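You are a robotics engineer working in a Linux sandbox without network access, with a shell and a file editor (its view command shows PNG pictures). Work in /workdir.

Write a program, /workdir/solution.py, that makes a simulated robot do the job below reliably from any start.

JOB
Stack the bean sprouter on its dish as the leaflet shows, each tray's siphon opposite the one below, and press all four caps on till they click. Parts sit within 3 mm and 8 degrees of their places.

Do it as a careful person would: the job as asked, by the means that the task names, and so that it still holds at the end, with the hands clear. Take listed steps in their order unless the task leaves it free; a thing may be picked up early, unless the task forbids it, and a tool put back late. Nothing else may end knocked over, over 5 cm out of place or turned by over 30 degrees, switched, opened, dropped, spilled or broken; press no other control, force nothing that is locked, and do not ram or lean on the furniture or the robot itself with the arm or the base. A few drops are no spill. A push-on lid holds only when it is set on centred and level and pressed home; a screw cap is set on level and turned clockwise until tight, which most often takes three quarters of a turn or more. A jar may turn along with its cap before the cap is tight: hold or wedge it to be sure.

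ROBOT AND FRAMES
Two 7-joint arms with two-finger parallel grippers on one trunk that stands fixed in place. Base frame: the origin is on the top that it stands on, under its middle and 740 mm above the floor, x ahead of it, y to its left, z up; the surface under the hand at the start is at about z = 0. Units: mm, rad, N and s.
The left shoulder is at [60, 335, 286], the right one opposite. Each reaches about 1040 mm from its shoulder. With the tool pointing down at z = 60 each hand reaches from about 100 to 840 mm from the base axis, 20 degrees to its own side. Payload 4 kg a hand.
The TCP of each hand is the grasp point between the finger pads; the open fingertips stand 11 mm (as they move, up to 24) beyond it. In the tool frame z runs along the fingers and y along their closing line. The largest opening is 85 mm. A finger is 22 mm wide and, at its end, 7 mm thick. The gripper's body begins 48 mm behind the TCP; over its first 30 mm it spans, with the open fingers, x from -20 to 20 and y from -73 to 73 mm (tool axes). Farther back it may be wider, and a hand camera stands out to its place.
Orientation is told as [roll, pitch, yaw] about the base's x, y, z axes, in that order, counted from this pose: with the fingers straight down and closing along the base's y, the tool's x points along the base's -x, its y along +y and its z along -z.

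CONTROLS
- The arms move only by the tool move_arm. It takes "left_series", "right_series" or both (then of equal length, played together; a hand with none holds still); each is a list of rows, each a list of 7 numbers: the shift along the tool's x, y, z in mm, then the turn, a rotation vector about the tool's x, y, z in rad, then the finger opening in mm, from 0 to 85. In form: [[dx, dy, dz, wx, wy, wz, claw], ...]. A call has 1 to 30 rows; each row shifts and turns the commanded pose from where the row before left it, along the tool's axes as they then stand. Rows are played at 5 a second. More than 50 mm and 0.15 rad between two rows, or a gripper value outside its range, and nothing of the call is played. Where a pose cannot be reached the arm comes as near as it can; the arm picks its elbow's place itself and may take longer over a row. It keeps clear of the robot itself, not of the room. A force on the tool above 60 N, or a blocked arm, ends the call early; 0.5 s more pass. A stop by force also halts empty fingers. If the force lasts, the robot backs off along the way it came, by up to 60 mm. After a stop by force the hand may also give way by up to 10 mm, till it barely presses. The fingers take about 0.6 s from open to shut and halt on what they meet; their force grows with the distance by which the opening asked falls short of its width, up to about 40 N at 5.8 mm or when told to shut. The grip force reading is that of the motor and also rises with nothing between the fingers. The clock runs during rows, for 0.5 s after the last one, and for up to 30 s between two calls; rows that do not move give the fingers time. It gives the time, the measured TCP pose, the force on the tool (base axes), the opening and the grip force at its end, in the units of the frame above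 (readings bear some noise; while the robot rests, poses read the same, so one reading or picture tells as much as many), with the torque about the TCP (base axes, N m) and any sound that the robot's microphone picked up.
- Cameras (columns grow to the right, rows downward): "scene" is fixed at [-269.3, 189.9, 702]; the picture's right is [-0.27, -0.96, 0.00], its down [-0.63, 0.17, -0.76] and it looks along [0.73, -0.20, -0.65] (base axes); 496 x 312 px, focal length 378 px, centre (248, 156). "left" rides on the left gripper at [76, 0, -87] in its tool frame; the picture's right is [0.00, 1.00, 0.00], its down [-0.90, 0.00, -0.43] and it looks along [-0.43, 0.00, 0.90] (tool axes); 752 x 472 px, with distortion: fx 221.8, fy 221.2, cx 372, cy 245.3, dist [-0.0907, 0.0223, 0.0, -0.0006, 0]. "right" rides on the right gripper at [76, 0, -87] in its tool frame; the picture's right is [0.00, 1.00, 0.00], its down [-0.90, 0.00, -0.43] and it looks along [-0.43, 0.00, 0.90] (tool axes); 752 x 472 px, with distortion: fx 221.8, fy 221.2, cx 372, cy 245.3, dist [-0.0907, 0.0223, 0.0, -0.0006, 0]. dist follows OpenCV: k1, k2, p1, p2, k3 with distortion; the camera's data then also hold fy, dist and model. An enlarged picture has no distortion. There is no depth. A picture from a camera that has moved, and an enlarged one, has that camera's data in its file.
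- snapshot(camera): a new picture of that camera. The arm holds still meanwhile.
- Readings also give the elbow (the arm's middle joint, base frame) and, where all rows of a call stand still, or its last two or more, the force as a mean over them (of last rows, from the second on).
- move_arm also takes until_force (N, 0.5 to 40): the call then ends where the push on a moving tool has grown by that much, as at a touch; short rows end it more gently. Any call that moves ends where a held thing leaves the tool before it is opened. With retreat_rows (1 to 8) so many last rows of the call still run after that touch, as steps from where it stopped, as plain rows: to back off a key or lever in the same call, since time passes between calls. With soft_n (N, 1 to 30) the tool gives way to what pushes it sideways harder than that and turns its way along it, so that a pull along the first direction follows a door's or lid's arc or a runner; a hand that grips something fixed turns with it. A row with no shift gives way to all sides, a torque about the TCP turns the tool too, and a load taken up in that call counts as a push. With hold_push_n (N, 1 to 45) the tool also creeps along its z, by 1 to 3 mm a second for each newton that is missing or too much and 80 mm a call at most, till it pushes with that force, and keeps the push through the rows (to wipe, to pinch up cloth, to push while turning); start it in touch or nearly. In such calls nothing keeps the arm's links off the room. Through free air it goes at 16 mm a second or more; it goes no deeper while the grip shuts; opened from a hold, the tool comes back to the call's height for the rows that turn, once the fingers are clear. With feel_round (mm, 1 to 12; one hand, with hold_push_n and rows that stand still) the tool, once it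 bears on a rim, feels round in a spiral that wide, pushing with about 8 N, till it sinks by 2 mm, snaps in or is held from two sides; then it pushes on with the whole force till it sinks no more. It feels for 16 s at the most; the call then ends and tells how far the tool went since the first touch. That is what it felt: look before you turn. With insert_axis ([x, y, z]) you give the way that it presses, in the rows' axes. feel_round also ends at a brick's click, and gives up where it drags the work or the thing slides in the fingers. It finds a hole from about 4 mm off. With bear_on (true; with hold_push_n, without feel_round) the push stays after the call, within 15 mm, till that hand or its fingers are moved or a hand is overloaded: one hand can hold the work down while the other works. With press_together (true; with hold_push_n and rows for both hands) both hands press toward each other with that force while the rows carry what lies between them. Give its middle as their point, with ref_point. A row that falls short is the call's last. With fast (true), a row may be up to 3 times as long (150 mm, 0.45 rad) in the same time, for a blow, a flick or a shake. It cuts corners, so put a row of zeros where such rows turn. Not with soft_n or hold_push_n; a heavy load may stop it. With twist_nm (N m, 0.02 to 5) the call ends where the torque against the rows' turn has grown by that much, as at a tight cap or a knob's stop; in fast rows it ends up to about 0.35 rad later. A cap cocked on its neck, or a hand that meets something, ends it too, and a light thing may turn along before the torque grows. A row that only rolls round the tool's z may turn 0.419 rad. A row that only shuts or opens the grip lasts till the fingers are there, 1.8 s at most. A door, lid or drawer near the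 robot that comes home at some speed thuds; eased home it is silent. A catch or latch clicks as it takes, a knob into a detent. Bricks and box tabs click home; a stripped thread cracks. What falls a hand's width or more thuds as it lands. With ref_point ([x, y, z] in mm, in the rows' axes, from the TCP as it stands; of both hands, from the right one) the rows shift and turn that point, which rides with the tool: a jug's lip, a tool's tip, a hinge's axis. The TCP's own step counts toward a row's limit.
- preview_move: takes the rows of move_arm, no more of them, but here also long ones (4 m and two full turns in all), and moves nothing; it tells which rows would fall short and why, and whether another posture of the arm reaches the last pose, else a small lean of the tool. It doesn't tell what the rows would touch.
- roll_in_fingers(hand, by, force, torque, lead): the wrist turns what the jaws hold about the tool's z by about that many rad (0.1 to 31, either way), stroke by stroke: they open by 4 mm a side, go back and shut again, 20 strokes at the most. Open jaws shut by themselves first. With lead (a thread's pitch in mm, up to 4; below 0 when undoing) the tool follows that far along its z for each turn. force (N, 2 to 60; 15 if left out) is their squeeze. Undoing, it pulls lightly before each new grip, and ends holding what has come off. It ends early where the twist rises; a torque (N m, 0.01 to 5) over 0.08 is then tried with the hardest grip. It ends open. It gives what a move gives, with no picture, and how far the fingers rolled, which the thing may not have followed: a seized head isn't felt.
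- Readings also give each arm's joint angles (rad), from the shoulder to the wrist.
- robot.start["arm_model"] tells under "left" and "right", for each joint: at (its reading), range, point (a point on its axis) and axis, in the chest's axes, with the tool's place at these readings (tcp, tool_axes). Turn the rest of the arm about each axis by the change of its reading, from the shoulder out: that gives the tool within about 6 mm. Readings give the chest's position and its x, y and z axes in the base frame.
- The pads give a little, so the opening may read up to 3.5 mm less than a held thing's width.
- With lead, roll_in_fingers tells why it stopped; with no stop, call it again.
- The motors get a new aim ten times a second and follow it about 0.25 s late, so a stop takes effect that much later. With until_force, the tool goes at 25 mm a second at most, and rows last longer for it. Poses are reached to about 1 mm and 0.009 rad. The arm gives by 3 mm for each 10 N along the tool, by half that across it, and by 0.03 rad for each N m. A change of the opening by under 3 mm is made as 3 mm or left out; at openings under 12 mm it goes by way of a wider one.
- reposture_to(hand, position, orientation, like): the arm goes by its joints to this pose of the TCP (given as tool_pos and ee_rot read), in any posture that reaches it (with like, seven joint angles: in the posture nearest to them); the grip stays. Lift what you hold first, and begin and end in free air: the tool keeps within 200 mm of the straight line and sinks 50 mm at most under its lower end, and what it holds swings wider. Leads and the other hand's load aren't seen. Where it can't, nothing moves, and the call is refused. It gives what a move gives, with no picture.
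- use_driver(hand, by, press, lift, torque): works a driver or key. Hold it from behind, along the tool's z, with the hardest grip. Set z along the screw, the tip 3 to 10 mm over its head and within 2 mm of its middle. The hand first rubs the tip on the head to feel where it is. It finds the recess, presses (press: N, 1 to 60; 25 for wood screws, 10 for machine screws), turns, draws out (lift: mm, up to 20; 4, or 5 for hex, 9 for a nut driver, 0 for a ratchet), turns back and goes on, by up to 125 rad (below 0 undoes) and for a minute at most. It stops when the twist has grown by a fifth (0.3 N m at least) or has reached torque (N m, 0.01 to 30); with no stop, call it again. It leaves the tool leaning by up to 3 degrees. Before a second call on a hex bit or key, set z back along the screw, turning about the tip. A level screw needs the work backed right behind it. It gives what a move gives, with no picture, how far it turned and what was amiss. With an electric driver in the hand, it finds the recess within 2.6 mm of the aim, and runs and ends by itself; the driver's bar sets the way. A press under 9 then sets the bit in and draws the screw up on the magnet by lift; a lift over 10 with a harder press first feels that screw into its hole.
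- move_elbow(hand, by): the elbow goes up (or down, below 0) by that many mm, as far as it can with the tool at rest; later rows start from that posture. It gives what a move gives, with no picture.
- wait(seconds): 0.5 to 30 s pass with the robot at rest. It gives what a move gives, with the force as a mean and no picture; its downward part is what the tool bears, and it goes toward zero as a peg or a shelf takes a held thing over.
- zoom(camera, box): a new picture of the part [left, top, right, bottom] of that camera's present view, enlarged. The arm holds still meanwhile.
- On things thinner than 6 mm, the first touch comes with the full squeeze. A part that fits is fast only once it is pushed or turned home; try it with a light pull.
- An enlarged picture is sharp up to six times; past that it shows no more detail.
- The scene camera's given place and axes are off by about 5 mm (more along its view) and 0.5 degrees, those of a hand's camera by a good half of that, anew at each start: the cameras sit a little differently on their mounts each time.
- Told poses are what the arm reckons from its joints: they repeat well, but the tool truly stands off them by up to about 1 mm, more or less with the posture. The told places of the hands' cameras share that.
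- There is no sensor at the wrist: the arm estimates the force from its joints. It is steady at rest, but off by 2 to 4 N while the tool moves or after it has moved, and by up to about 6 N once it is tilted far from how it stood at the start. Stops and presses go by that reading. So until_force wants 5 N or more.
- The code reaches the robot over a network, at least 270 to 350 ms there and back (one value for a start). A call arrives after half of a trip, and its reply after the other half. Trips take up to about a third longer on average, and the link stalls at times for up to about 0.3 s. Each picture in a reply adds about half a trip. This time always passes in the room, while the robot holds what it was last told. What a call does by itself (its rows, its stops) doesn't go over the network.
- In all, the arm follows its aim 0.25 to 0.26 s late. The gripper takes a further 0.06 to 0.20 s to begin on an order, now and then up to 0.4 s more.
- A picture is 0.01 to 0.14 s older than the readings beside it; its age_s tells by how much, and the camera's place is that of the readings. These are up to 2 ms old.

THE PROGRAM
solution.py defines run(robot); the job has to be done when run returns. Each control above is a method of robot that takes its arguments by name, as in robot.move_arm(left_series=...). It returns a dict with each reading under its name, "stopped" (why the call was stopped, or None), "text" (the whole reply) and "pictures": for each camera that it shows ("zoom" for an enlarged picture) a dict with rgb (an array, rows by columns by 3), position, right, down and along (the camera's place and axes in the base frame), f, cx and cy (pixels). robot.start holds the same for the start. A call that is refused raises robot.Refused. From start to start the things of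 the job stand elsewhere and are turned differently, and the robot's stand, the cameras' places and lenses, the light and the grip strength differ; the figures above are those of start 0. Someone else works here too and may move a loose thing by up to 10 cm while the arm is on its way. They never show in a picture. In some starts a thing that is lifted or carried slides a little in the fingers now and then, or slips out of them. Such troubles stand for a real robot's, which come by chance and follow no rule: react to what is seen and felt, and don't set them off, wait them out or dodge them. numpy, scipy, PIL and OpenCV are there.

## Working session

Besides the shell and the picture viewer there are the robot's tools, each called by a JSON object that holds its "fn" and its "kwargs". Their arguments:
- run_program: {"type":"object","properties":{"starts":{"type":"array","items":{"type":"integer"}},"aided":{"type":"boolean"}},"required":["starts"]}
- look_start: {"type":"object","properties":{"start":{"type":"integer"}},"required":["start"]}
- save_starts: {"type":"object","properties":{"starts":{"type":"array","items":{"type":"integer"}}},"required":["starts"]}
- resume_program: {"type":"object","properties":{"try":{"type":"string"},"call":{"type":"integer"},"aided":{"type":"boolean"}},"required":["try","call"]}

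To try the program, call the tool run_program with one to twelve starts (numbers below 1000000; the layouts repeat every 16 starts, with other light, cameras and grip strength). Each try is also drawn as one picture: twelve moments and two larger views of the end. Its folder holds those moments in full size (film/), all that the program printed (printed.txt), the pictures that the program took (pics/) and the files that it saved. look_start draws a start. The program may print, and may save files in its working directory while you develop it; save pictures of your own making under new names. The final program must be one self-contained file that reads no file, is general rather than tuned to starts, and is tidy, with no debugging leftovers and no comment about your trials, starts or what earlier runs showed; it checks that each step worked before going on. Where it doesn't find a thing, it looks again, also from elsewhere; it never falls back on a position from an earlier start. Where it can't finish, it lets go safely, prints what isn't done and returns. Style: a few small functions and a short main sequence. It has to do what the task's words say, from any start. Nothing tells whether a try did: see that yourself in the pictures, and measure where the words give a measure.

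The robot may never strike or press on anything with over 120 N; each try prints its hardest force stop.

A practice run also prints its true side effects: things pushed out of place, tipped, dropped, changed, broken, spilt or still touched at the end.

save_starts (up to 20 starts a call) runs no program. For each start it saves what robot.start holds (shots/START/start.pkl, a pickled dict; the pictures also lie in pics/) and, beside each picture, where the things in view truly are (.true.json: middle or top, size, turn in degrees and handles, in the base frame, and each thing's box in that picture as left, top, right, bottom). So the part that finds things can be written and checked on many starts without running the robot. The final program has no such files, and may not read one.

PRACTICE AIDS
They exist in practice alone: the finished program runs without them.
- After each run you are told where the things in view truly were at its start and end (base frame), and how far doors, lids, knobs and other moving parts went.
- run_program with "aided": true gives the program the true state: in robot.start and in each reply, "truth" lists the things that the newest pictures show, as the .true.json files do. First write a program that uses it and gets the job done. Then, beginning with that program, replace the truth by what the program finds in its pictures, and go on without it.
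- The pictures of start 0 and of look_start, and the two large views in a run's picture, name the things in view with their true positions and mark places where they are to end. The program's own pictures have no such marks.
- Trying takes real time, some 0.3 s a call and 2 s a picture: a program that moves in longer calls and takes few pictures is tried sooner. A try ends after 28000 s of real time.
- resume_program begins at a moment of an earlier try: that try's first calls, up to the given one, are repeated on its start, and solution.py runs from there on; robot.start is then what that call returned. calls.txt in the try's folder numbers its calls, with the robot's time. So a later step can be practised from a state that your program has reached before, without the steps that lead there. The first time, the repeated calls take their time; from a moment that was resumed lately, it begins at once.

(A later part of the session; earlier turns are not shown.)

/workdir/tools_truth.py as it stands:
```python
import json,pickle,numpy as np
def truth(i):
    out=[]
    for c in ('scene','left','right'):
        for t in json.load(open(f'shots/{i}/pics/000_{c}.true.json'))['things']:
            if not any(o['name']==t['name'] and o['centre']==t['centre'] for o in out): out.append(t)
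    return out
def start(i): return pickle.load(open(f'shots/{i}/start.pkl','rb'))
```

```bash
cd /workdir; cat src/c_arm.py src/d_room.py src/e_move.py
```

```text
# ---------------------------------------------------------------- the arms

SHOULDER = np.array([60.0, 330.0, 286.0])
UPPER_ARM, FOREARM, HAND = LINKS = np.array([420.8, 314.3, 309.5])
FINGERS = 24.3         # how far the nearly shut fingertips stand beyond the TCP
WIDE_OPEN = 85.0
HOVER = 85.0           # how far back from a grasp the hand stands to look
LIFT = 70.0            # how far a part is lifted before it is carried
TOUCH = 8.0            # N

# Balls that cover the hand: x, y, z in the tool frame, and radius. The fingers' are by the pads.
HAND_BALLS = np.array([(0, 0, -63, 24), (0, 50, -63, 24), (0, -50, -63, 24), (0, 25, -88, 28),
                       (0, -25, -88, 28), (0, 0, -118, 40), (0, 0, -160, 44), (0, 0, -210, 48),
                       (0, 0, -260, 48), (70, 0, -100, 28), (50, 25, -165, 24), (50, -25, -165, 24)], float)
FINGER_BALLS = np.array([(0, 4, 14, 12), (0, 7, -6, 13), (0, 14, -30, 18)], float)


def tool_axes(facing, tilt=0.0):
    """Tool axes with the camera towards `facing` and the fingers leaning that way by `tilt`."""
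    return pitched(facing + np.pi, np.pi + tilt)


class Arm:
    """One arm with its hand and camera. It is kept in an upright plane, the elbow up.

    A posture is (swing, shoulder, elbow, and the wrist's twist, bend and roll).
    """

    def __init__(self, robot, name, room):
        self.robot, self.name, self.room = robot, name, room
        self.side = 1 if name == "left" else -1
        self.shoulder = SHOULDER * [1, self.side, 1]
        self.reading, self.gap, self.mount = robot.start, WIDE_OPEN, np.zeros(6)
        self.lens, self.lens_pose, self.aim = View(robot.start["pictures"][name]), self.pose, self.pose
        self.rest = frame([450, 320 * self.side, 640], tool_axes(0.0, np.pi / 4))
        self.load, self.hold, self.clicked, self.gauged = None, None, False, False
        self.resting = self.balls(self.posture(self.rest), WIDE_OPEN)

    @property
    def other(self):
        return next(arm for arm in self.room.arms if arm is not self)

    def read(self, key):
        return np.array(self.reading[f"{self.name}_{key}"])

    @property
    def pose(self):
        turned = Rotation.from_euler("xyz", self.read("ee_rot")).as_matrix()
        return frame(self.read("tool_pos"), turned @ tool_axes(np.pi))

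    def is_at(self, pose, within=5.0):
        difference = self.pose - pose
        return norm(difference[:3, 3]) < within and norm(difference[:3, :3]) < 0.1

    def holds(self, part):
        return -4.0 < self.read("finger_gap") - part.width < 2.5

    def posture(self, pose):
        wrist = backed(pose, HAND)[:3, 3] - self.shoulder
        elbow = np.arccos(np.clip((wrist @ wrist - UPPER_ARM ** 2 - FOREARM ** 2)
                                  / (2 * UPPER_ARM * FOREARM), -1, 1))
        shoulder = (np.arctan2(norm(wrist[:2]), wrist[2])
                    - np.arctan2(FOREARM * np.sin(elbow), UPPER_ARM + FOREARM * np.cos(elbow)))
        axes = pitched(bearing(wrist), shoulder + elbow).T @ pose[:3, :3]
        x, y, z = axes[:, 2]
        twist = np.arctan2(2 * x * y, x * x - y * y + 0.001) / 2
        bend = np.arctan2(x * np.cos(twist) + y * np.sin(twist), z)
        return np.array([bearing(wrist), shoulder, elbow, twist, bend,
                         bearing(-axes[:, 0] @ pitched(twist, bend))])

    def reaches(self, pose):
        swing, _, elbow, twist, bend, roll = np.abs(self.posture(pose))
        return swing < 2.3 and 0.4 < elbow < 2.42 and twist < 1.2 and bend < 1.95 and roll < 2.6

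    def chain(self, posture):
        """The places of the elbow and the wrist in that posture, and the tool's pose."""
        swing, shoulder, elbow, twist, bend, roll = posture
        forearm = pitched(swing, shoulder + elbow)
        axes = forearm @ pitched(twist, bend) @ turn(UP * (roll + np.pi))
        links = np.array([pitched(swing, shoulder)[:, 2], forearm[:, 2], axes[:, 2]]) * LINKS[:, None]
        elbow, wrist, tool = self.shoulder + np.cumsum(links, 0)
        return elbow, wrist, frame(tool, axes)

    def balls(self, posture, gap, loaded=False):
        """Balls (x, y, z, radius) that cover the arm in that posture, and what it holds if `loaded`."""
        elbow, wrist, pose = self.chain(posture)
        links = np.r_[np.linspace(self.shoulder, elbow, 7)[3:], np.linspace(elbow, wrist, 6)[1:]]
        finger = FINGER_BALLS + [0, gap / 2, 0, 0]
        hand = np.r_[HAND_BALLS, finger, finger * [1, -1, 1, 1]]
        if loaded and self.load:
            hand = np.r_[hand, part_balls(self.load.part, self.hold)]
        return np.r_[np.c_[links, np.full(len(links), 56.0)], np.c_[carried(pose, hand[:, :3]), hand[:, 3]]]

    def call(self, control, **arguments):
        try:
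            return getattr(self.robot, control)(**arguments)
        except self.robot.Refused as refusal:
            raise Trouble(f"the {self.name} arm refused {control}: {refusal}") from None

    def act(self, control, aim, **arguments):
        """Run a control that takes the commanded pose to `aim`; True if it was stopped early."""
        self.reading = self.call(control, **arguments)
        self.aim = self.pose if self.reading["stopped"] else aim
        self.clicked |= any(sound in str(self.reading.get("heard")) for sound in ("snap", "click"))
        if self.load and not self.holds(self.load.part):
            part, self.load = self.load.part, None
            raise Trouble(f"the {part.name} slipped out of the fingers")
        return bool(self.reading["stopped"])

    def swing(self, pose):
        """Go to the pose by the joints."""
        swing, shoulder, elbow, twist, bend, roll = self.posture(pose)
        angles = Rotation.from_matrix(pose[:3, :3] @ tool_axes(np.pi).T).as_euler("xyz")
        self.act("reposture_to", pose, hand=self.name, position=pose[:3, 3].tolist(), orientation=angles.tolist(),
                 like=[-self.side * swing, shoulder, 0.0, elbow, self.side * twist, bend, self.side * roll])
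        if not self.is_at(pose):
            raise Trouble(f"the {self.name} arm was held up on its way")

    def slide(self, pose, step=15.0, **options):
        """Go to the pose in a straight line; True if it was stopped early."""
        way = inv(self.aim) @ pose
        spin = Rotation.from_matrix(way[:3, :3]).as_rotvec()
        count = int(np.clip(np.ceil(max(norm(way[:3, 3]) / step, norm(spin) / 0.05)), 1, 30))
        rows = [[*way[:3, 3] @ turn(spin * k / count) / count, *spin / count] for k in range(count)]
        return self.play(rows, **options)

    def play(self, rows, **options):
        series, aim = [[*map(float, row), self.gap] for row in rows], self.aim
        for row in series:
            aim = aim @ frame(row[:3], turn(row[3:6]))
        return self.act("move_arm", aim, **{f"{self.name}_series": series}, **options)

    def grip(self, gap):
        self.gap = float(gap)
        self.play(np.zeros((2, 6)))

    def snapshot(self):
        return View(self.call("snapshot", camera=self.name)["pictures"][self.name], self.mount)

    def zoom(self, item):
        """An enlarged picture of the item."""
        ring = heading(ALL_ROUND) * (item.part.radius + 16)
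        points = carried(self.lens_pose @ inv(self.pose) @ item.pose, np.r_[ring, ring + UP * item.part.top])
        pixels = np.clip(self.lens.project(points), 0, self.lens.size).astype(int)
        box = [*pixels.min(0).tolist(), *pixels.max(0).tolist()]
        return View(self.call("zoom", camera=self.name, box=box)["pictures"]["zoom"], self.mount)


# ---------------------------------------------------------------- the table and what is on it

# The robot's own stands, as upright cylinders (x, y, radius, top), and its camera pole as balls.
STANDS = np.array([(-12, 0, 53, 52), (23, 0, 28, 106), (-30, 0, 34, 106), (-95, 0, 40, 106),
                   (60, 330, 56, 340), (60, -330, 56, 340)], float)
POLE = np.linspace((-10, 0, 100, 26), (-190, 0, 700, 30), 24)


class Item:
    """A part and its pose: the origin at its foot, z along its axis, x towards a tray's siphon."""

    def __init__(self, part, foot):
        self.part, self.pose = part, frame(foot)
        self.siphon, self.capped = None, False

    @property
    def foot(self):
        return self.pose[:3, 3]

    @property
    def axis(self):
        return self.pose[:3, 2]

    @property
    def yaw(self):
        return bearing(self.pose[:3, 0])

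    @property
    def upright(self):
        return self.axis[2] > 0.7

    @property
    def base(self):
        """The point under its middle on which it rests, even if it has toppled."""
        if self.upright:
            return self.foot
        half = self.part.top / 2
        return self.foot + self.axis * half - UP * (half if self.axis[2] < -0.7 else self.part.radius)

    def place(self, view, foot, axis):
        """Take on the measured foot and axis, and the turn that the view shows a tray to have."""
        yaw = self.yaw
        siphon = find_siphon(view, self.part, foot, axis) if self.part in TRAYS and not self.capped else None
        if siphon is not None:
            local = (siphon - foot) @ lean_to(axis)
            yaw, self.siphon = bearing(local), norm(local[:2])
        self.pose = frame(foot, lean_to(axis) @ turn(UP * yaw))

    def drop(self, pose):
        """It is let go on the table in that pose, and comes to stand or to lie."""
        self.pose = pose
        if self.upright:
            self.settle(0.0)
        else:
            self.pose = frame([*self.foot[:2], self.part.radius], pitched(bearing(self.axis), np.pi / 2))

    def settle(self, level):
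        """It stands upright at that level."""
        self.pose = frame([*self.foot[:2], level], turn(UP * self.yaw))


def part_balls(part, pose):
    """Balls (x, y, z, radius) that cover a part."""
    if part in CAPS:
        return np.r_[carried(pose, UP * part.top / 2), part.radius + 4][None]
    centres = np.r_[heading(ALL_ROUND[::2]) * (part.radius - 22), [[0, 0, 0]]] + UP * 23
    return np.c_[carried(pose, centres), np.full(len(centres), 25.0)]


class Room:
    """The arms and what is known around them: the leaflet, the wall, the loose parts, the stack."""

    def __init__(self, robot):
        self.arms = [Arm(robot, name, self) for name in ("left", "right")]
        self.leaflet, self.wall = None, None
        self.loose, self.stack, self.todo = [], [], list(LEAFLET_ORDER)

    def place_leaflet(self, views):
        """Find the leaflet, which also tells on which side the wall is."""
        front, angle, score = find_leaflet(views)
        if score > 0.25:
            self.leaflet = frame(front, turn(UP * angle))
            normal = heading(np.round(angle / (np.pi / 2)) * np.pi / 2)
            rear = carried(self.leaflet, np.array([LEAFLET_DEPTH, 0, 0]))
            self.wall = normal, max(rear @ normal, 410.0)

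    def leaflet_gaps(self, points):
        back, across, height = carried(inv(self.leaflet), points).T
        slope = np.hypot(1, LEAFLET_LEAN)
        front = (height * LEAFLET_LEAN - back) / slope
        beyond = np.where(front > 0, (back * LEAFLET_LEAN + height) / slope - LEAFLET_TOP * slope,
                          np.maximum(height - LEAFLET_TOP, back - LEAFLET_DEPTH))
        return norm(np.maximum([front, beyond, np.abs(across) - LEAFLET_HALF], 0), axis=0) - 15

    def gaps(self, points, without=()):
        """How far each point is from the nearest thing but the table and the arms."""
        items = [(*item.base[:2], item.part.radius, item.base[2] + item.part.top)
                 for item in self.loose + self.stack if item not in without]
        cylinders = np.array([*STANDS, *items])
        beside = apart(points[:, None], cylinders[:, :3]) - cylinders[:, 2]
        above = points[:, 2:] - cylinders[:, 3]
        outside = np.hypot(np.maximum(beside, 0), np.maximum(above, 0))
        gaps = [(outside + np.minimum(np.maximum(beside, above), 0)).min(1),
                (norm(points[:, None] - POLE[:, :3], axis=-1) - POLE[:, 3]).min(1)]
        if self.leaflet is not None:
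            gaps += [self.leaflet_gaps(points), self.wall[1] - points @ self.wall[0]]
        return np.min(gaps, 0)

    def clearance(self, balls, without=()):
        return (self.gaps(balls[:, :3], without) - balls[:, 3]).min()

    def around(self, item):
        """The item and what it stands in or on."""
        return [other for other in self.loose + self.stack if apart(other.base, item.base) < other.part.radius]

    def sightings(self, views, part, level=0.0, without=()):
        """(weight, foot) of the places where the views show such a part, the surest first."""
        found = [(misfit, foot) for view in views for misfit, foot in spot(view, part, level)
                 if -90 < foot[0] < 1100 and abs(foot[1]) < 620
                 and self.gaps(np.linspace(foot + UP * part.top, view.origin, 40), without).min() > -8]
        places = []
        for misfit, foot in sorted(found, key=lambda entry: entry[0]):
            place = next((place for place in places if apart(place[1], foot) < 20), None)
            if place:
                place[0] += 1.5 - misfit
            else:
                places.append([1.5 - misfit, foot])
        return sorted(places, key=lambda place: -place[0])

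    def strays(self, views, part):
        """Sightings of such a part on the stack, or of a cap that has fallen into a loose tray."""
        hosts = [(host, TRAY_FLOOR) for host in self.loose if part in CAPS and host.part in TRAYS]
        hosts += [(top, self.seat(part)[2] - top.foot[2]) for top in self.stack[-1:]]
        return [place for host, rise in hosts
                for place in self.sightings(views, part, host.foot[2] + rise, self.around(host))
                if apart(place[1], host.foot) < 65]

    def take_stock(self, views):
        """Find the stack and the loose parts anew; True if all of them are well seen."""
        self.loose, weights = [], []
        top = self.stack[-1] if self.stack else Item(DISH, np.zeros(3))
        for weight, foot in self.sightings(views, top.part, top.foot[2], self.stack)[:1]:
            self.stack = self.stack or [top]
            self.shift_stack(foot)
            weights.append(weight)
        for part in sorted(dict.fromkeys(self.todo), key=lambda part: -part.radius):
            places = self.sightings(views, part) + (self.strays(views, part) if part is self.todo[0] else [])
            for weight, foot in sorted(places, key=lambda place: -place[0])[:self.todo.count(part)]:
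                self.loose.append(Item(part, foot))
                weights.append(weight)
        return len(weights) > len(self.todo) and min(weights) > 0.9

    def notice(self, view, wanted):
        """Follow the wanted item, and whatever has plainly been moved, to where the view shows it."""
        for item in self.loose + self.stack[-1:]:
            twins = [other.base for other in self.loose if other is not item and other.part is item.part]
            places = [(apart(foot, item.base), weight, foot)
                      for weight, foot in self.sightings([view], item.part, item.base[2], self.around(item))
                      if all(apart(foot, twin) > 15 for twin in twins)]
            distance, weight, foot = min(places, key=lambda place: place[0], default=(np.inf, 0, None))
            if distance < 130 and (item is wanted and distance > 4 or distance > 20 and weight > 0.9):
                if item in self.stack:
                    self.shift_stack(foot)
                else:
                    item.pose = frame(foot - item.base) @ item.pose

    def shift_stack(self, foot):
        """The stack's top is seen there: it has play in its nest, but past that all has moved."""
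        shift = (foot - self.stack[-1].foot) * [1, 1, 0]
        for item in self.stack if norm(shift) > 3.5 else self.stack[-1:]:
            item.pose = frame(shift) @ item.pose

    def seat(self, part):
        """Where the part's foot belongs on the stack; trays and lid keep to the dish's axis."""
        top = self.stack[-1]
        if part is SIPHON_CAP:
            return carried(top.pose, np.array([top.siphon, 0, TRAY_FLOOR]))
        if part is VENT_CAP:
            return top.foot + UP * LID_SHOULDER
        astray = (self.stack[0].foot - top.foot) * [1, 1, 0]
        return top.foot + astray / max(1.0, norm(astray)) + UP * (top.part.top - SKIRT)
# ---------------------------------------------------------------- getting about

def clearance(arm, posture, gap, without=(), under_way=False):
    """How far the arm is from everything, the other arm at rest included.

    Under way, what it holds counts too, and the fingers must keep off the table.
    """
    balls, other = arm.balls(posture, gap, under_way), arm.other.resting
    between = norm(balls[:, None, :3] - other[:, :3], axis=-1) - balls[:, 3:] - other[:, 3]
    lowest = balls if under_way else balls[:-2 * len(FINGER_BALLS)]
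    return min(arm.room.clearance(balls, without), between.min() - 15, (lowest[:, 2] - lowest[:, 3]).min() - 15)


def rate(arm, poses, gap, without=()):
    """How good these poses are for the arm; -inf if one is out of reach or touches something."""
    if not all(arm.reaches(pose) for pose in poses):
        return -np.inf
    postures = [arm.posture(pose) for pose in poses]
    spare = min(clearance(arm, posture, gap, without) for posture in postures)
    _, _, elbow, twist, _, roll = postures[0]
    effort = (2 * abs(elbow - 1.5) + 2 * abs(twist) + abs(roll)
              + 1.5 * np.abs(postures[0] - arm.posture(arm.pose)).sum())
    return min(spare, 20) - effort if spare > 3 else -np.inf


def routes(arm, goal):
    """Lists of poses that lead to the goal, the lowest and plainest first."""
    here = arm.pose
    middle = (arm.posture(here) + arm.posture(goal)) / 2
    for height in (0, 160, 210, 260, 320, 380, 440):
        rise, fall = ([raised(pose, height - pose[2, 3])] * int(pose[2, 3] < height - 10) for pose in (here, goal))
        vias = [[]]
        for swing in (middle[0], 0.0, -0.5 * arm.side):
            wrist = frame(arm.shoulder + heading(swing) * 330, arm.chain([swing, *middle[1:]])[2][:3, :3])
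            via = backed(wrist, -HAND)
            vias.append([raised(via, max(height, min(here[2, 3], goal[2, 3], 160)) - via[2, 3])])
        for via in vias:
            if all(arm.reaches(pose) for pose in rise + via + fall):
                yield rise + via + fall + [goal]


def travel(arm, goal):
    """Take the arm to the goal through free air, with the other arm out of the way."""
    if arm.is_at(goal):
        return
    if goal is not arm.rest:
        travel(arm.other, arm.other.rest)
    gap, best, legs = max(arm.gap, arm.read("finger_gap")), 2.0, None
    for route in routes(arm, goal):
        postures = [arm.posture(pose) for pose in [arm.pose] + route]
        clearances = [clearance(arm, posture, gap, under_way=True)
                      for leg in zip(postures, postures[1:]) for posture in np.linspace(*leg, 25)]
        spare = min(clearances) - min(clearances[0], clearances[-1], 25) + 20
        if spare > best:
            best, legs = spare, list(zip(postures, postures[1:], route))
        if spare > 17:
            break
    if legs is None:
        raise Trouble(f"there is no free way for the {arm.name} arm")
    for start, end, pose in legs:
        pieces = int(np.abs(end - start)[:4].max() / 0.8) + 1
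        for posture in np.linspace(start, end, pieces + 1)[1:-1]:
            arm.swing(arm.chain(posture)[2])
        arm.swing(pose)


# ---------------------------------------------------------------- looking

# Where a hand goes to look over the table: x, y to its own side, z, and the camera's side.
LOOKOUTS = [(400, 270, 400, 0.0), (430, 200, 400, np.pi / 2), (430, 200, 400, -np.pi / 2),
            (620, 150, 330, 1.9), (300, 120, 330, 1.0), (450, 420, 300, 0.0)]

# From where a hand looks at the dish to gauge its camera: the dish in the tool frame, and the roll.
GAUGE_VIEWS = [((0, 0, 90), -1.9), ((0, 0, 90), 0.0), ((0, 0, 90), 1.9),
               ((0, 110, 170), 0.8), ((-100, -60, 170), -0.8)]


def first_look(room):
    """Lift the hands over everything and turn them about; the views on the way."""
    for arm in room.arms:
        arm.slide(raised(arm.pose, 400 - arm.pose[2, 3]), step=30)
    views = [arm.snapshot() for arm in room.arms]
    for arm in sorted(room.arms, key=lambda arm: -abs(arm.pose[1, 3])):
        sideways = -arm.side * np.sign(arm.read("joint angles")[6]) * np.pi / 2
        for x, y, facing in ((430, 230, sideways), (400, 270, 0.0)):
            arm.swing(frame([x, y * arm.side, 400], tool_axes(facing)))
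            views.append(arm.snapshot())
    return views


def survey(room, views=()):
    """Look over the table from more and more places till all that is needed is well seen."""
    views = list(views)
    for x, y, z, facing in LOOKOUTS:
        if views and room.leaflet is None:
            room.place_leaflet(views)
        if views and room.take_stock(views) and room.leaflet is not None:
            return
        for arm in room.arms:
            pose = frame([x, y * arm.side, z], tool_axes(facing * arm.side))
            if rate(arm, [pose], WIDE_OPEN) > -np.inf:
                travel(arm, pose)
                views.append(arm.snapshot())
    room.take_stock(views)


def viewpoint(arm, item, offsets, facings=ALL_ROUND):
    """The best pose that has the middle of the item's top at one of these tool-frame offsets."""
    top = item.foot + UP * item.part.top
    poses = [frame(top, tool_axes(facing)) @ frame(-np.array(offset)) for offset in offsets for facing in facings]
    return best_of((rate(arm, [pose], arm.gap), pose) for pose in poses)


def gauge_poses(arm, item):
    """Poses from which the hand's camera sees the item from several sides."""
    for offset, roll in GAUGE_VIEWS:
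        facings = bearing(item.foot - arm.shoulder) + roll + np.array([0, -0.4, 0.4])
        poses = [viewpoint(arm, item, [offset + UP * rise], facings) for rise in (0, 50, 110)]
        yield from [pose for pose in poses if pose is not None][:1]


def gauge(arm):
    """Find how the hand's camera truly sits, from views of the stack's rim."""
    top, pictures = arm.room.stack[-1], []
    for pose in gauge_poses(arm, top):
        travel(arm, pose)
        if not pictures:
            arm.room.notice(arm.snapshot(), top)
        pictures.append(arm.zoom(top).picture)
    mount, error = fit_mount(pictures, top.part, top.foot)
    if error > 0.5:
        raise Trouble(f"the {arm.name} camera could not be gauged")
    arm.mount, arm.gauged = mount, True


def measure(arm, item):
    """Measure a tray, the lid or the dish from where the hand stands."""
    arm.room.notice(arm.snapshot(), item)
    view, seated = arm.zoom(item), item in arm.room.stack
    foot, axis, share = fit(view, item.part, item.foot, item.axis, 2.0, 0.0001 if seated else 0.05)
    if share < 0.4:
        raise Trouble(f"the {item.part.name} is not to be seen where it was")
    level = item.foot[2] if seated else 0.0
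    if seated:
        arm.room.shift_stack(foot)
    item.place(view, foot, axis)
    if seated or abs(foot[2]) < 2.5 and norm(axis[:2]) < 0.025:
        item.settle(level)


def measure_cap(arm, item):
    """Measure a loose cap, which may stand, lie or be upside down."""
    arm.room.notice(arm.snapshot(), item)
    pose = find_cap(arm.zoom(item), item.part, item.base, item.axis)
    if pose is None:
        raise Trouble(f"the {item.part.name} is not to be seen where it was")
    item.pose = pose


def measure_hold(arm):
    """Measure how the held item sits in the fingers."""
    item = arm.load
    item.pose = arm.pose @ arm.hold
    view, lean = arm.zoom(item), 0.001 if item.part in CAPS else 0.05
    foot, axis, share = fit(view, item.part, item.foot, item.axis, 3.0, lean, reach=10.0)
    if share < 0.25:
        raise Trouble(f"the {item.part.name} sits badly in the fingers")
    item.place(view, foot, axis)
    arm.hold = inv(arm.pose) @ item.pose
```

```bash
cd /workdir; cat src/f_plan.py src/g_job.py
```

```text
# ---------------------------------------------------------------- planning

TILTS = np.radians([-35, -28, -20, -12, 0, 12, 24, 34, 42, 49, 55, 62])
LEANS = np.radians([0, 20, -20, 90, 120, -90])      # a cap that is let go at 20 degrees rocks upright
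TABLE_SPOTS = np.mgrid[150:800:33, -330:331:33, :1].reshape(3, -1).T.astype(float)


def grasp_pose(item, facing, tilt):
    """The tool's pose with the ends of the pads on the item's axis, clear of what lies below."""
    axes = lean_to(item.axis if item.upright else UP) @ tool_axes(facing, tilt)
    across, _, along = item.axis @ axes
    height = (item.part.tips if item.upright else 2.5) - 10 * along + 11 * abs(across)
    pose = backed(frame(item.foot + item.axis * height, axes), FINGERS - 10)
    lowest = backed(pose, -FINGERS)[2, 3] - 11 * abs(axes[2, 0])
    return raised(pose, max(0.0, item.base[2] + 2.5 - lowest))


def along_wall(pose, foot, tray):
    """Whether fingers that reach to that spot in the tray open along its wall, where there is room."""
    return abs(pose[:3, 1] @ heading(bearing(foot - tray.foot))) < 0.43


def grasps(room, item, tilts):
    """(rating, arm, pose) of the ways in which a hand can take the item, the best first."""
    without, ways = room.around(item), []
    trays = [other for other in without if other.part in TRAYS and item.part in CAPS]
    for arm, tilt in product(room.arms, tilts):
        ahead = bearing(item.foot - arm.shoulder) + np.array([0, -0.2, 0.2, -0.45, 0.45, -0.8, 0.8])
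        lengthwise = bearing(item.axis) + np.array([0, np.pi])
        for facing in lengthwise if abs(item.axis[2]) < 0.7 else ahead if tilt else ALL_ROUND:
            pose = grasp_pose(item, facing, tilt)
            rating = rate(arm, [backed(pose, HOVER), pose, raised(pose, LIFT)], item.part.width + 18, without)
            if rating > -np.inf and all(along_wall(pose, item.base, tray) for tray in trays):
                ways.append((rating - 8 * abs(np.sin(tilt)), arm, pose))
    return sorted(ways, key=lambda way: -way[0])


def seating(arm, item, hold):
    """The best pose for the tool to seat the item when it holds it so; None if there is none."""
    top, seat = arm.room.stack[-1], arm.room.seat(item.part)
    keyed = item.siphon is not None and top.part in TRAYS
    poses = [frame(seat, turn(UP * yaw)) @ inv(hold) for yaw in ([top.yaw + np.pi] if keyed else ALL_ROUND)]
    return best_of((rate(arm, [raised(pose, 40), pose], item.part.width + 12, [item, *arm.room.stack]), pose)
                   for pose in poses if item.part is not SIPHON_CAP or along_wall(pose, seat, top))


def direct_way(room, item):
    """(arm, grasp) to take the item from above and seat it; None if there is no such way."""
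    for _, arm, pose in grasps(room, item, [0]) if item.upright else []:
        if seating(arm, item, inv(pose) @ item.pose) is not None:
            return arm, pose


def handy_spots(room, item):
    """Free places on the table, the nearest first, from which a hand can take the item to the stack."""
    trial = Item(item.part, np.zeros(3))
    hold = inv(grasp_pose(trial, 0.0, 0.0))
    arms = [arm for arm in room.arms if seating(arm, trial, hold) is not None]

    def handy(arm, foot):
        poses = [grasp_pose(Item(item.part, foot), facing, 0.0) for facing in ALL_ROUND[::3]]
        return 300 < apart(foot, arm.shoulder) < 675 and 4 <= sum(
            rate(arm, [backed(pose, HOVER), pose], item.part.width + 30, [item]) > -np.inf for pose in poses)

    return [foot for foot in sorted(TABLE_SPOTS, key=lambda foot: apart(foot, item.foot))
            if room.clearance(part_balls(item.part, frame(foot)), [item]) > 25
            and any(handy(arm, foot) for arm in arms)]


def setting_down(arm, item, hold, spots, leans):
    """The tool's pose that sets the item on the first of the spots within the arm's reach, or None.

    The item leans outwards as it is let go. Where a cap is left lying, the hand must be able to
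    take it from beyond.
    """
    closing, held = hold[1, :3], np.arctan2(hold[0, 2], -hold[2, 2])
    leans = [lean for lean in leans if -0.7 < held - lean < 1.15]
    for lean, roll, foot in product(leans, [0] if item.upright else [0, 2.4, -2.4], spots):
        facing = bearing(foot - arm.shoulder) + roll
        height = item.part.radius * abs(np.sin(lean)) - item.part.top * min(0, np.cos(lean))
        axes = turn(UP * (facing - np.pi / 2 - bearing(closing))) @ turn(-closing * lean)
        pose = frame(foot + UP * height, axes) @ inv(hold)
        poses = [backed(pose, HOVER), raised(pose, LIFT), pose]
        if abs(lean) > 1:
            beyond = frame(foot + UP * 25, tool_axes(bearing(axes[:, 2]), TILTS[0]))
            poses += [backed(beyond, HOVER), beyond]
        if rate(arm, poses, item.part.width + 18, [item]) > -np.inf:
            return pose


def detour(room, item):
    """(arm, grasp) to take the item in any way and set it down handier."""
    spots, ways = handy_spots(room, item), grasps(room, item, TILTS)
    for lean, (_, arm, pose) in product(LEANS[:1] if item.upright else LEANS, ways):
        if setting_down(arm, item, inv(pose) @ item.pose, spots, [lean]) is not None:
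            return arm, pose
    raise Trouble(f"no hand can get at the {item.part.name}")
# ---------------------------------------------------------------- handling

def approach(room, item):
    """Hover over the item till it is measured from the hand that will take it; that hand and its grasp."""
    looked = None
    for _ in range(6):
        arm, grasp = direct_way(room, item) or detour(room, item)
        if looked is arm and arm.is_at(backed(grasp, HOVER), 20):
            return arm, grasp
        travel(arm, backed(grasp, HOVER))
        (measure_cap if item.part in CAPS else measure)(arm, item)
        looked = arm
    raise Trouble(f"the {item.part.name} keeps moving")


def take(arm, item, grasp):
    """Close in from the hover, grip the item and lift it."""
    arm.gap = item.part.width + 18
    arm.slide(backed(grasp, 55))
    if arm.slide(grasp, step=4, until_force=TOUCH):
        raise Trouble(f"the fingers met something on the way to the {item.part.name}")
    arm.grip(0)
    if not arm.holds(item.part):
        raise Trouble(f"the fingers missed the {item.part.name}")
    arm.room.loose.remove(item)
    arm.load, arm.hold = item, inv(arm.pose) @ item.pose
    arm.slide(raised(arm.pose, LIFT), step=10)


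def lower(arm, pose):
    """Lower the tool to the pose till it bears; by how much it stays above it."""
    if not arm.slide(raised(pose, 22), step=5, until_force=TOUCH):
        arm.slide(raised(pose, -4), step=2, until_force=TOUCH)
    return arm.pose[2, 3] - pose[2, 3]


def release(arm):
    item, arm.load = arm.load, None
    item.pose = arm.pose @ arm.hold
    arm.room.loose.append(item)
    arm.grip(item.part.width + 12)


def withdraw(arm):
    arm.slide(backed(arm.pose, 50), step=10)
    arm.gap = WIDE_OPEN
    arm.slide(backed(arm.pose, HOVER - 50))


def set_down(arm):
    """Put the held item on a free spot of the table."""
    item = arm.load
    item.pose = arm.pose @ arm.hold
    pose = setting_down(arm, item, arm.hold, handy_spots(arm.room, item), LEANS[:1] if item.upright else LEANS)
    if pose is None:
        raise Trouble(f"there is no room to set the {item.part.name} down")
    travel(arm, raised(pose, LIFT))
    if lower(arm, pose) > 12:
        arm.slide(raised(pose, LIFT))
        raise Trouble(f"something lies where the {item.part.name} was to be set down")
    release(arm)
    item.drop(pose @ arm.hold)
    withdraw(arm)


def free_hands(room):
    """Set down what is held and lift the hands clear."""
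    for arm in room.arms:
        if arm.load:
            set_down(arm)
        elif arm.gap < WIDE_OPEN:
            arm.grip(min(arm.read("finger_gap") + 12, WIDE_OPEN - 1))
            withdraw(arm)


def fetch(room, part):
    """Get such a part into a hand that can seat it; that hand."""
    items = [item for item in room.loose if item.part is part]
    if not items:
        raise Trouble(f"the {part.name} was not found")
    item = min(items, key=lambda item: (item.base[2] < 5, apart(item.base, room.stack[-1].foot)))
    for _ in range(5):
        arm, grasp = approach(room, item)
        direct = direct_way(room, item)
        take(arm, item, grasp)
        if direct:
            return arm
        set_down(arm)
    raise Trouble(f"the {part.name} could not be brought near")


# ---------------------------------------------------------------- the job

def seat_pose(arm):
    """The tool's pose that seats the held item."""
    pose = seating(arm, arm.load, arm.hold)
    if pose is None:
        raise Trouble(f"the {arm.name} hand cannot seat the {arm.load.part.name}")
    return pose


def line_up(arm):
    """Look at the stack and the held item once more; the tool's pose that seats the item."""
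    top, lookout = arm.room.stack[-1], raised(seat_pose(arm), 50)
    if arm.load.part not in CAPS:
        beside = [(90, 145, 140), (90, -145, 140)]
        lookout = viewpoint(arm, top, beside, [bearing(lookout[:3, 0])])
        lookout = viewpoint(arm, top, beside) if lookout is None else lookout
        if lookout is None:
            raise Trouble("there is no place from which to see the stack")
    travel(arm, lookout)
    measure(arm, top)
    travel(arm, raised(seat_pose(arm), 50))
    measure_hold(arm)
    return seat_pose(arm)


def stack_on(arm):
    """Set the held tray or lid on the stack and see that it sits right."""
    room, item, top = arm.room, arm.load, arm.room.stack[-1]
    pose = line_up(arm)
    if lower(arm, pose) > 4.5:
        arm.slide(raised(pose, 50))
        raise Trouble(f"the {item.part.name} did not go down into the {top.part.name}")
    release(arm)
    withdraw(arm)
    measure(arm, item)
    seat = room.seat(item.part)
    turned = abs(wrap(item.yaw - top.yaw - np.pi)) if item.part in TRAYS and top.part in TRAYS else 0.0
    if norm(item.foot - seat) > 2.5 or norm(item.axis[:2]) > 0.025 or turned > np.radians(4):
        raise Trouble(f"the {item.part.name} does not sit right")
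    item.settle(seat[2])
    room.loose.remove(item)
    room.stack.append(item)


def slip_on(arm, pose):
    """Lower the held cap over its spigot; where it catches on the head, try round the lowest spot."""
    lowest, centre, aim = np.inf, pose, pose
    for attempt in range(16):
        short = lower(arm, aim)
        if -3 < short < 4:
            return
        if not 0 < short < 21:
            break
        if short < lowest:
            lowest, centre = short, frame((arm.pose - pose)[:3, 3] * [1, 1, 0]) @ pose
        aim = frame(1.3 * heading(2.4 * attempt)) @ centre
    arm.slide(raised(pose, 50))
    raise Trouble(f"the {arm.load.part.name} did not go over its spigot")


def press(arm, item):
    """Push on the cap with the shut fingertips, harder and harder till it clicks."""
    top = [*item.foot[:2], arm.room.seat(item.part)[2] + item.part.top + FINGERS]
    on_top = frame(top, tool_axes(bearing(arm.pose[:3, 0])))
    arm.slide(raised(on_top, 10), step=8)
    arm.grip(0)
    arm.slide(raised(on_top, -3), step=2, until_force=TOUCH)
    # The push leans towards the shoulder, or the arm would creep outwards and drag the tray along.
    way = 0.085 * heading(bearing(arm.shoulder - item.foot)) - UP
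    step = np.r_[3 * way @ on_top[:3, :3], 0, 0, 0]
    for steps in range(1, 15):
        arm.play([step / 2] * 2)
        if arm.clicked or arm.read("contact_force")[2] > 48 or arm.pose[2, 3] < on_top[2, 3] - 5:
            break
    arm.play([-step] * (steps + 1))


def press_on(arm):
    """Set the held cap on its spigot and press it home."""
    item, pose = arm.load, line_up(arm)
    arm.clicked = False
    slip_on(arm, pose)
    release(arm)
    if not arm.clicked:
        press(arm, item)
    withdraw(arm)
    if not arm.clicked:
        raise Trouble(f"the {item.part.name} did not click")
    arm.room.loose.remove(item)
    arm.room.stack[-1].capped = True


def add(room, part):
    """Do the leaflet's next step; after a mishap, look over the table and try again."""
    for attempt in range(6):
        try:
            if attempt:
                free_hands(room)
                survey(room)
            if not room.stack:
                raise Trouble("the dish was not found")
            for arm in room.arms:
                if not arm.gauged:
                    gauge(arm)
            (press_on if part in CAPS else stack_on)(fetch(room, part))
            room.todo.remove(part)
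            return
        except Trouble as trouble:
            print(f"Trouble: {trouble}.")
    raise Trouble(f"the {part.name} could not be put on")


def run(robot):
    room = Room(robot)
    try:
        survey(room, first_look(room))
        for part in LEAFLET_ORDER:
            add(room, part)
        print("The sprouter is stacked and all four caps have clicked.")
    except Trouble as trouble:
        print(f"Giving up: {trouble}. Not put on: {', '.join(part.name for part in room.todo)}.")
    try:
        free_hands(room)
        for arm in room.arms:
            travel(arm, arm.rest)
    except Trouble as trouble:
        print(f"The hands could not be put to rest: {trouble}.")
```

```bash
cd /workdir; cat harness.py mock.py build.py ed.py lg.py showfit.py; ls runs
```

```text
import functools, pickle, traceback
np.set_printoptions(precision=2, suppress=True, linewidth=250)
_L = open('log.txt', 'w')
_print = print
def log(*a): _print(*a, file=_L, flush=True)
def print(*a): log('!!', *a); _print(f'[{_S.n}]', *a)
class _S: n = 0; known = []; pics = []
class Spy:
    def __init__(s, robot): s.robot = robot; s.start = robot.start; s.Refused = robot.Refused; s.truth(robot.start)
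    def truth(s, r):
        out = []
        for t in r.get('truth') or []:
            e = (t['name'], tuple(t['centre']), t['yaw'] if 'tray' in t['name'] else 0, t['tilt'])
            if e not in _S.known:
                out.append('%s %s y%d t%d' % (e[0].split()[-1], [int(x) for x in e[1]], e[2], e[3])); _S.known.append(e)
        return ' | '.join(out)
    def __getattr__(s, name):
        def f(**k):
            _S.n += 1
            try: r = getattr(s.robot, name)(**k)
            except s.Refused as e:
                log(_S.n, name, 'REFUSED', e, k); raise
            h = k.get('hand') or k.get('camera') or ('left' if 'left_series' in k else 'right')
            if name in ('snapshot', 'zoom'): log(' ', _S.n, name, h, k.get('box', ''), s.truth(r))
            else:
                ex = {a: b for a, b in k.items() if a in ('until_force', 'hold_push_n', 'feel_round', 'soft_n')}
                log(' ', _S.n, 't%.0f' % r['t'], name[:4], h[0], r[h + '_tool_pos'], np.array(r[h + '_ee_rot']), 'j35', np.array(r[h + '_joint angles'])[[2, 4]], 'F', r[h + '_contact_force'], 'g', r[h + '_finger_gap'], r[h + '_finger_force'], ex or '', r['stopped'] or '', r.get('heard', ''), s.truth(r))
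            return r
        return f
def _wrap(name, show):
    g = globals()[name]
    @functools.wraps(g)
    def f(*a, **k):
        r = g(*a, **k); log('   ', name, show(a, k, r)); return r
    globals()[name] = f
def _keep(a, k, r):
    p = {x: y for x, y in a[0].picture.items() if x != 'rgb'}
    _S.pics.append(dict(n=_S.n, pic=p, origin=a[0].origin, axes=a[0].axes, part=a[1].name, args=a[2:], kw=k, out=r))
    return '%s from %s to %s axis %s share %.2f' % (a[1].name, a[2], r[0], np.degrees(r[1][:2]), r[2])
_wrap('fit', _keep)
_wrap('fit_mount', lambda a, k, r: (len(a[0]), r))
_wrap('find_siphon', lambda a, k, r: None if r is None else (r, np.degrees(bearing(r - a[2])).round(1), apart(r, a[2]).round(2)))
for _n in ('approach', 'take', 'set_down', 'line_up', 'stack_on', 'press_on', 'survey', 'gauge', 'free_hands', 'lower'):
    def _m(n):
        g = globals()[n]
        def f(*a, **k):
            log('>', n, *[x.part.name + str(x.foot) if isinstance(x, Item) else x.name if isinstance(x, Arm) else x[:3, 3] if isinstance(x, np.ndarray) else '' for x in a])
            r = g(*a, **k)
            if n == 'survey': log('  stock', [(i.part.name, i.foot.round().astype(int).tolist()) for i in a[0].stack + a[0].loose])
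            if n == 'lower': log('  short by %.1f' % r)
            return r
        globals()[n] = f
    _m(_n)
_wrap('find_cap', lambda a, k, r: None if r is None else (r[:3, 3], r[:3, 2]))
_run = run
def run(robot):
    try: _run(Spy(robot))
    except Exception: log(traceback.format_exc()); raise
    finally: pickle.dump(_S.pics, open('fits.pkl', 'wb'))
import sys,time,pickle,glob,numpy as np
from core import *
import core
from tools_truth import start
np.set_printoptions(precision=2,suppress=True,linewidth=200)
class Mock:
    class Refused(Exception): pass
    def __init__(s,i):
        s.start=start(i%16);s.r={k:v for k,v in s.start.items() if k!='pictures'};s.n=0;s.room=None;s.t=0;s.width=0
    def setp(s,h,T):
        s.r=dict(s.r);s.r[h+'_tool_pos']=T[:3,3].tolist();s.r[h+'_ee_rot']=Rotation.from_matrix(T[:3,:3]@tool_axes(np.pi).T).as_euler('xyz').tolist();s.n+=1;s.r['heard']=None
    def arm(s,h): return s.room.arms[h=='right']
    def move_arm(s,**k):
        h='left' if 'left_series' in k else 'right';a=s.arm(h);T=a.aim
        for r in k[h+'_series']: T=T@frame(r[:3],turn(r[3:6]))
        s.setp(h,T);g=r[6];s.r[h+'_finger_gap']=max(g,s.width);s.r['heard']='snap';s.t+=.8+.2*len(k[h+'_series'])
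        if not a.reaches(T) and s.room.stack: print('   slide out of reach',h,T[:3,3],a.posture(T))
        return s.r
    def reposture_to(s,hand,position,orientation,like):
        a=s.arm(hand);q=a.posture(a.pose)
        T=frame(position,Rotation.from_euler('xyz',orientation).as_matrix()@tool_axes(np.pi));s.setp(hand,T);s.t+=1.5+2.8*np.abs(a.posture(T)-q).max()
        if V: print('    swing',hand,np.round(position),a.posture(T))
        return s.r
def layout(i):
    f=glob.glob(f'runs/01[01]_start{16+i%16}/snaps.pkl')[0];S,T=pickle.load(open(f,'rb'));return [View(s['pic']) for s in S],T
V='-v' in sys.argv;TOPPLE='-t' in sys.argv
SD,LOW=core.set_down,core.lower
def go(i,jitter=0):
    m=Mock(i);room=m.room=Room(m);views,T=layout(i)
    for a in room.arms: a.swing(frame([400,270*a.side,400],tool_axes(0.)))
    room.place_leaflet(views);ok=room.take_stock(views);rng=np.random.default_rng(i)
    print('layout',i,len(room.loose),room.stack[0].foot[:2].round(),end=' ')
    if jitter:
        for it in room.loose+room.stack:
            for _ in range(20):
                p=it.pose.copy();p[:2,3]+=rng.uniform(-jitter,jitter,2)
                if room.clearance(part_balls(it.part,p),[it])>8: it.pose=p;break
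    if TOPPLE:
        for it in room.loose:
            if it.part in CAPS: it.pose=frame(it.foot+UP*it.part.radius,pitched(rng.uniform(0,6.28),np.pi/2)) if rng.random()<.7 else frame(it.foot+UP*it.part.top,pitched(0,np.pi))
    def measure(arm,item,*a,**k):
        m.width=item.part.width or 0
        if arm.load: m.width=arm.load.part.width
        if item.part in TRAYS and item.siphon is None: item.siphon=45.0;item.pose=frame(item.foot,turn(UP*rng.uniform(0,6.28)))
        if item.part not in CAPS and item.foot[2]>10 and item not in room.stack: item.pose[2,3]=room.seat(item.part)[2]
    core.measure=core.measure_cap=measure;core.measure_hold=lambda arm:None;core.lower=lambda a,p:LOW(a,raised(p,4))+4
    class Z: picture=None
    for a in room.arms: a.snapshot=lambda:None;a.zoom=lambda it:Z
    room.notice=lambda *a:None
    def survey(*a): raise KeyError
    core.survey=survey
    core.fit_mount=lambda p,*a:((len(p)<5 and print('G%d'%len(p),end=' ')) or np.zeros(6),0)
    def set_down(arm):
        it=arm.load;f=it.foot.copy();t=np.degrees(np.arccos(-arm.pose[2,2]));z=it.axis[2];SD(arm);print(f'[{it.part.name[:2]} {arm.name[0]} {t:.0f} {f[0]:.0f},{f[1]:.0f}'+(f' {z:.0f}>{it.axis[2]:.0f}]' if z<.9 else ']'),end=' ')
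    core.set_down=set_down;t0=time.time()
    try:
        for part in LEAFLET_ORDER: add(room,part)
        for arm in room.arms: travel(arm,arm.rest)
    except (Trouble,KeyError) as t: print('FAIL',t,[(it.foot.round(),it.axis) for it in room.loose if it.part is room.todo[0]])
    print('sim %.0f cpu %.0f'%(m.t,time.time()-t0),flush=True)
if __name__=='__main__':
    for i in [int(x) for x in sys.argv[1:] if x.isdigit()] or range(16): go(i,60 if i>=16 else 0)
import sys,glob
s=''.join(open(f).read().rstrip('\n')+'\n\n\n' for f in sorted(glob.glob('/workdir/src/[a-z]_*.py'))).rstrip('\n')+'\n'
open('/workdir/core.py','w').write(s)
if 'final' in sys.argv: open('/workdir/solution.py','w').write(s)
elif 'dev' in sys.argv: open('/workdir/solution.py','w').write(s+'\n\n'+open('/workdir/harness.py').read())
def sub(f,*pairs):
    f='/workdir/src/'+f;s=open(f).read()
    for a,b in zip(pairs[::2],pairs[1::2]):
        assert s.count(a)==1,(s.count(a),a)
        s=s.replace(a,b)
    open(f,'w').write(s)
def block(f,start,end,new):
    f='/workdir/src/'+f;s=open(f).read();a=s.index(start);b=s.index(end,a+1) if end else len(s)
    open(f,'w').write(s[:a]+new+s[b:])
"""lg.py run from to : compact log between call numbers"""
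import sys,re
f=sys.argv[1];f=f if f.endswith('.txt') else f'runs/{f}/log.txt'
rs=list(zip(map(int,sys.argv[2::2]),map(int,sys.argv[3::2])));n=0
for l in open(f):
    m=re.match(r'\s+(\d+) ',l)
    if m: n=int(m.group(1))
    if not any(a<=n<=b for a,b in rs): continue
    if re.search(r'(snapshot (left|right)|zoom (left|right) \[[^]]*\]) *$',l): continue
    l=re.sub(r'j35 \[[^]]*\] ','',l);l=re.sub(r'stopped in row (\d+) \(\w+ hand\): the force on the tool changed.*?as the tool got',r'STOP\1',l)
    l=l.replace("{'until_force': 8.0}",'U').replace("; the commanded pose is now the measured one",'').replace('np.float64','').replace('array','')
    l=re.sub(r'stopped in row (\d+) \(\w+ hand\)',r'row\1',l);l=re.sub(r' +',' ',l).replace(', ',' ')
    print(l.rstrip()[:260])
"""showfit.py run_dir call [call...] : draw the fits of these calls"""
import sys,glob,json,pickle
from core import *
from mont import mont
np.set_printoptions(precision=2,suppress=True,linewidth=200)
def load(f):
    p={k:np.array(v) if isinstance(v,list) else v for k,v in json.load(open(f[:-4]+'.json')).items()};p['rgb']=cv2.imread(f)[...,::-1].copy();return p
PARTS={p.name:p for p in [DISH,*LEAFLET_ORDER]}
def fits(d):
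    metas=[(f,json.load(open(f[:-4]+'.json'))) for f in sorted(glob.glob(d+'/pics/*_zoom.png'))]
    for e in pickle.load(open(d+'/fits.pkl','rb')):
        c=[f for f,m in metas if np.allclose(m['position'],e['pic']['position'],atol=.02) and abs(m['cx']-e['pic']['cx'])<.02 and abs(m['f']-e['pic']['f'])<.02]
        if c: e['file']=c[0];yield e
def view(e):
    v=View(load(e['file']));v.origin,v.axes=e['origin'],e['axes'];return v
def draw(v,part,foot,axis):
    im=v.picture['rgb'][...,::-1].copy()
    px,h=trace(v,v.amount(part.colour),part,foot,axis,1.5);er=edge_errors(v,part,foot,axis,px,h) if len(px) else []
    for p,x in zip(px,er): cv2.circle(im,tuple(int(round(q)) for q in p),2,(255,0,255) if abs(x)<.5 else (255,255,0),-1)
    return im
if __name__=='__main__':
    ims=[]
    for e in fits(sys.argv[1]):
        if str(e['n']) in sys.argv[2:]:
            ims.append(draw(view(e),PARTS[e['part']],*e['out'][:2]));cv2.putText(ims[-1],str(e['n']),(5,20),0,.7,(255,0,255),2);print(e['n'],e['file'])
    mont(ims,'pics/m.png',3 if len(ims)>4 else 2,.7 if len(ims)>4 else .9)
002_start1
003_start2
004_start2
005_start2
006_start8
007_start2
008_start2
009_start2
010_start16
010_start17
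010_start18
010_start19
010_start20
010_start21
010_start22
010_start23
011_start24
011_start25
011_start26
011_start27
011_start28
011_start29
011_start30
011_start31
012_start2
012_start8
013_start0
013_start1
013_start2
013_start3
013_start4
013_start5
013_start6
013_start7
014_start4
015_start4
016_start10
016_start11
016_start12
016_start13
016_start14
016_start15
016_start16
016_start9
017_start11
```

View /workdir/start0/pics/000_scene.png

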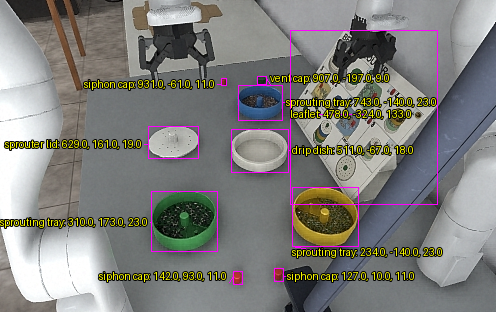

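```bash
cd /workdir; python3 build.py dev; (timeout 550 python3 mock.py 0 1 2 3 4 5 6 7 > m1.txt 2>&1 &) ; timeout 550 python3 mock.py 8 9 10 11 12 13 14 15 > m2.txt 2>&1; sleep 5; cat m1.txt m2.txt
```

```text
layout 0 8 [511. -62.] [bl r 12 743,-136] [si l 49 930,-57] [ve r 34 907,-192] sim 463 cpu 23
layout 1 8 [480.  45.] [gr r 12 726,-83] [ye l 12 760,225] [si l 34 880,78] [si r 24 874,-149] sim 475 cpu 30
layout 2 8 [497.  67.] [si l 12 774,42] [ve r 24 858,-83] sim 428 cpu 21
layout 3 8 [202. 146.] [si l 0 233,-228] [si l 12 240,529] [li r 12 252,356] sim 487 cpu 18
layout 4 8 [350.  97.] [si r 20 241,-372] [ve r 12 224,399] sim 419 cpu 18
layout 8 8 [421.  65.] sim 368 cpu 4
layout 9 8 [451.  52.] sim 371 cpu 5
layout 10 8 [449.   3.] [si r 12 755,-58] [si l 24 887,194] sim 415 cpu 29
layout 11 8 [214. 101.] sim 407 cpu 3
layout 12 8 [483. -96.] [gr r 49 973,-62] [ye l 12 709,-49] [si l 55 1007,153] sim 464 cpu 17
layout 13 8 [205.  32.] [ve l 20 199,463] sim 413 cpu 9
layout 14 8 [448.  83.] [si l 24 863,144] [si r 24 869,-98] sim 408 cpu 21
layout 15 8 [506.   3.] [gr r 12 727,-96] [ye l 49 913,226] [si l 42 903,14] sim 463 cpu 15
```

```bash
cd /workdir; sleep 20; tail -3 m1.txt; timeout 500 python3 mock.py 1 -t -v | tail -12
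```

```text
layout 4 8 [350.  97.] [si r 20 241,-372] [ve r 12 224,399] sim 419 cpu 18
layout 5 8 [221.  94.] [ve r 12 254,407] sim 428 cpu 10
layout 6 8 [185. -89.] [si r 0 107,72] [ve l 12 286,358] sim 485 cpu 14
    swing left [593. -83. 214.] [-0.66  1.03  0.48  0.    1.64  2.32]
    swing left [555. -29. 192.] [-0.63  0.81  0.99  0.    1.34  2.35]
    swing left [480.  45. 163.] [-0.59  0.6   1.51  0.    1.04  2.39]
    swing left [793. 124.  74.] [-0.17  0.98  1.6   0.6  -0.45 -0.37]
Trouble: there is no free way for the left arm.
Trouble: there is no free way for the left arm.
Trouble: there is no free way for the left arm.
Trouble: there is no free way for the left arm.
Trouble: there is no free way for the left arm.
Trouble: there is no free way for the left arm.
FAIL the siphon cap could not be put on [(array([ 874., -149.,   21.]), array([ 0.,  0., -1.]))]
sim 295 cpu 34
```

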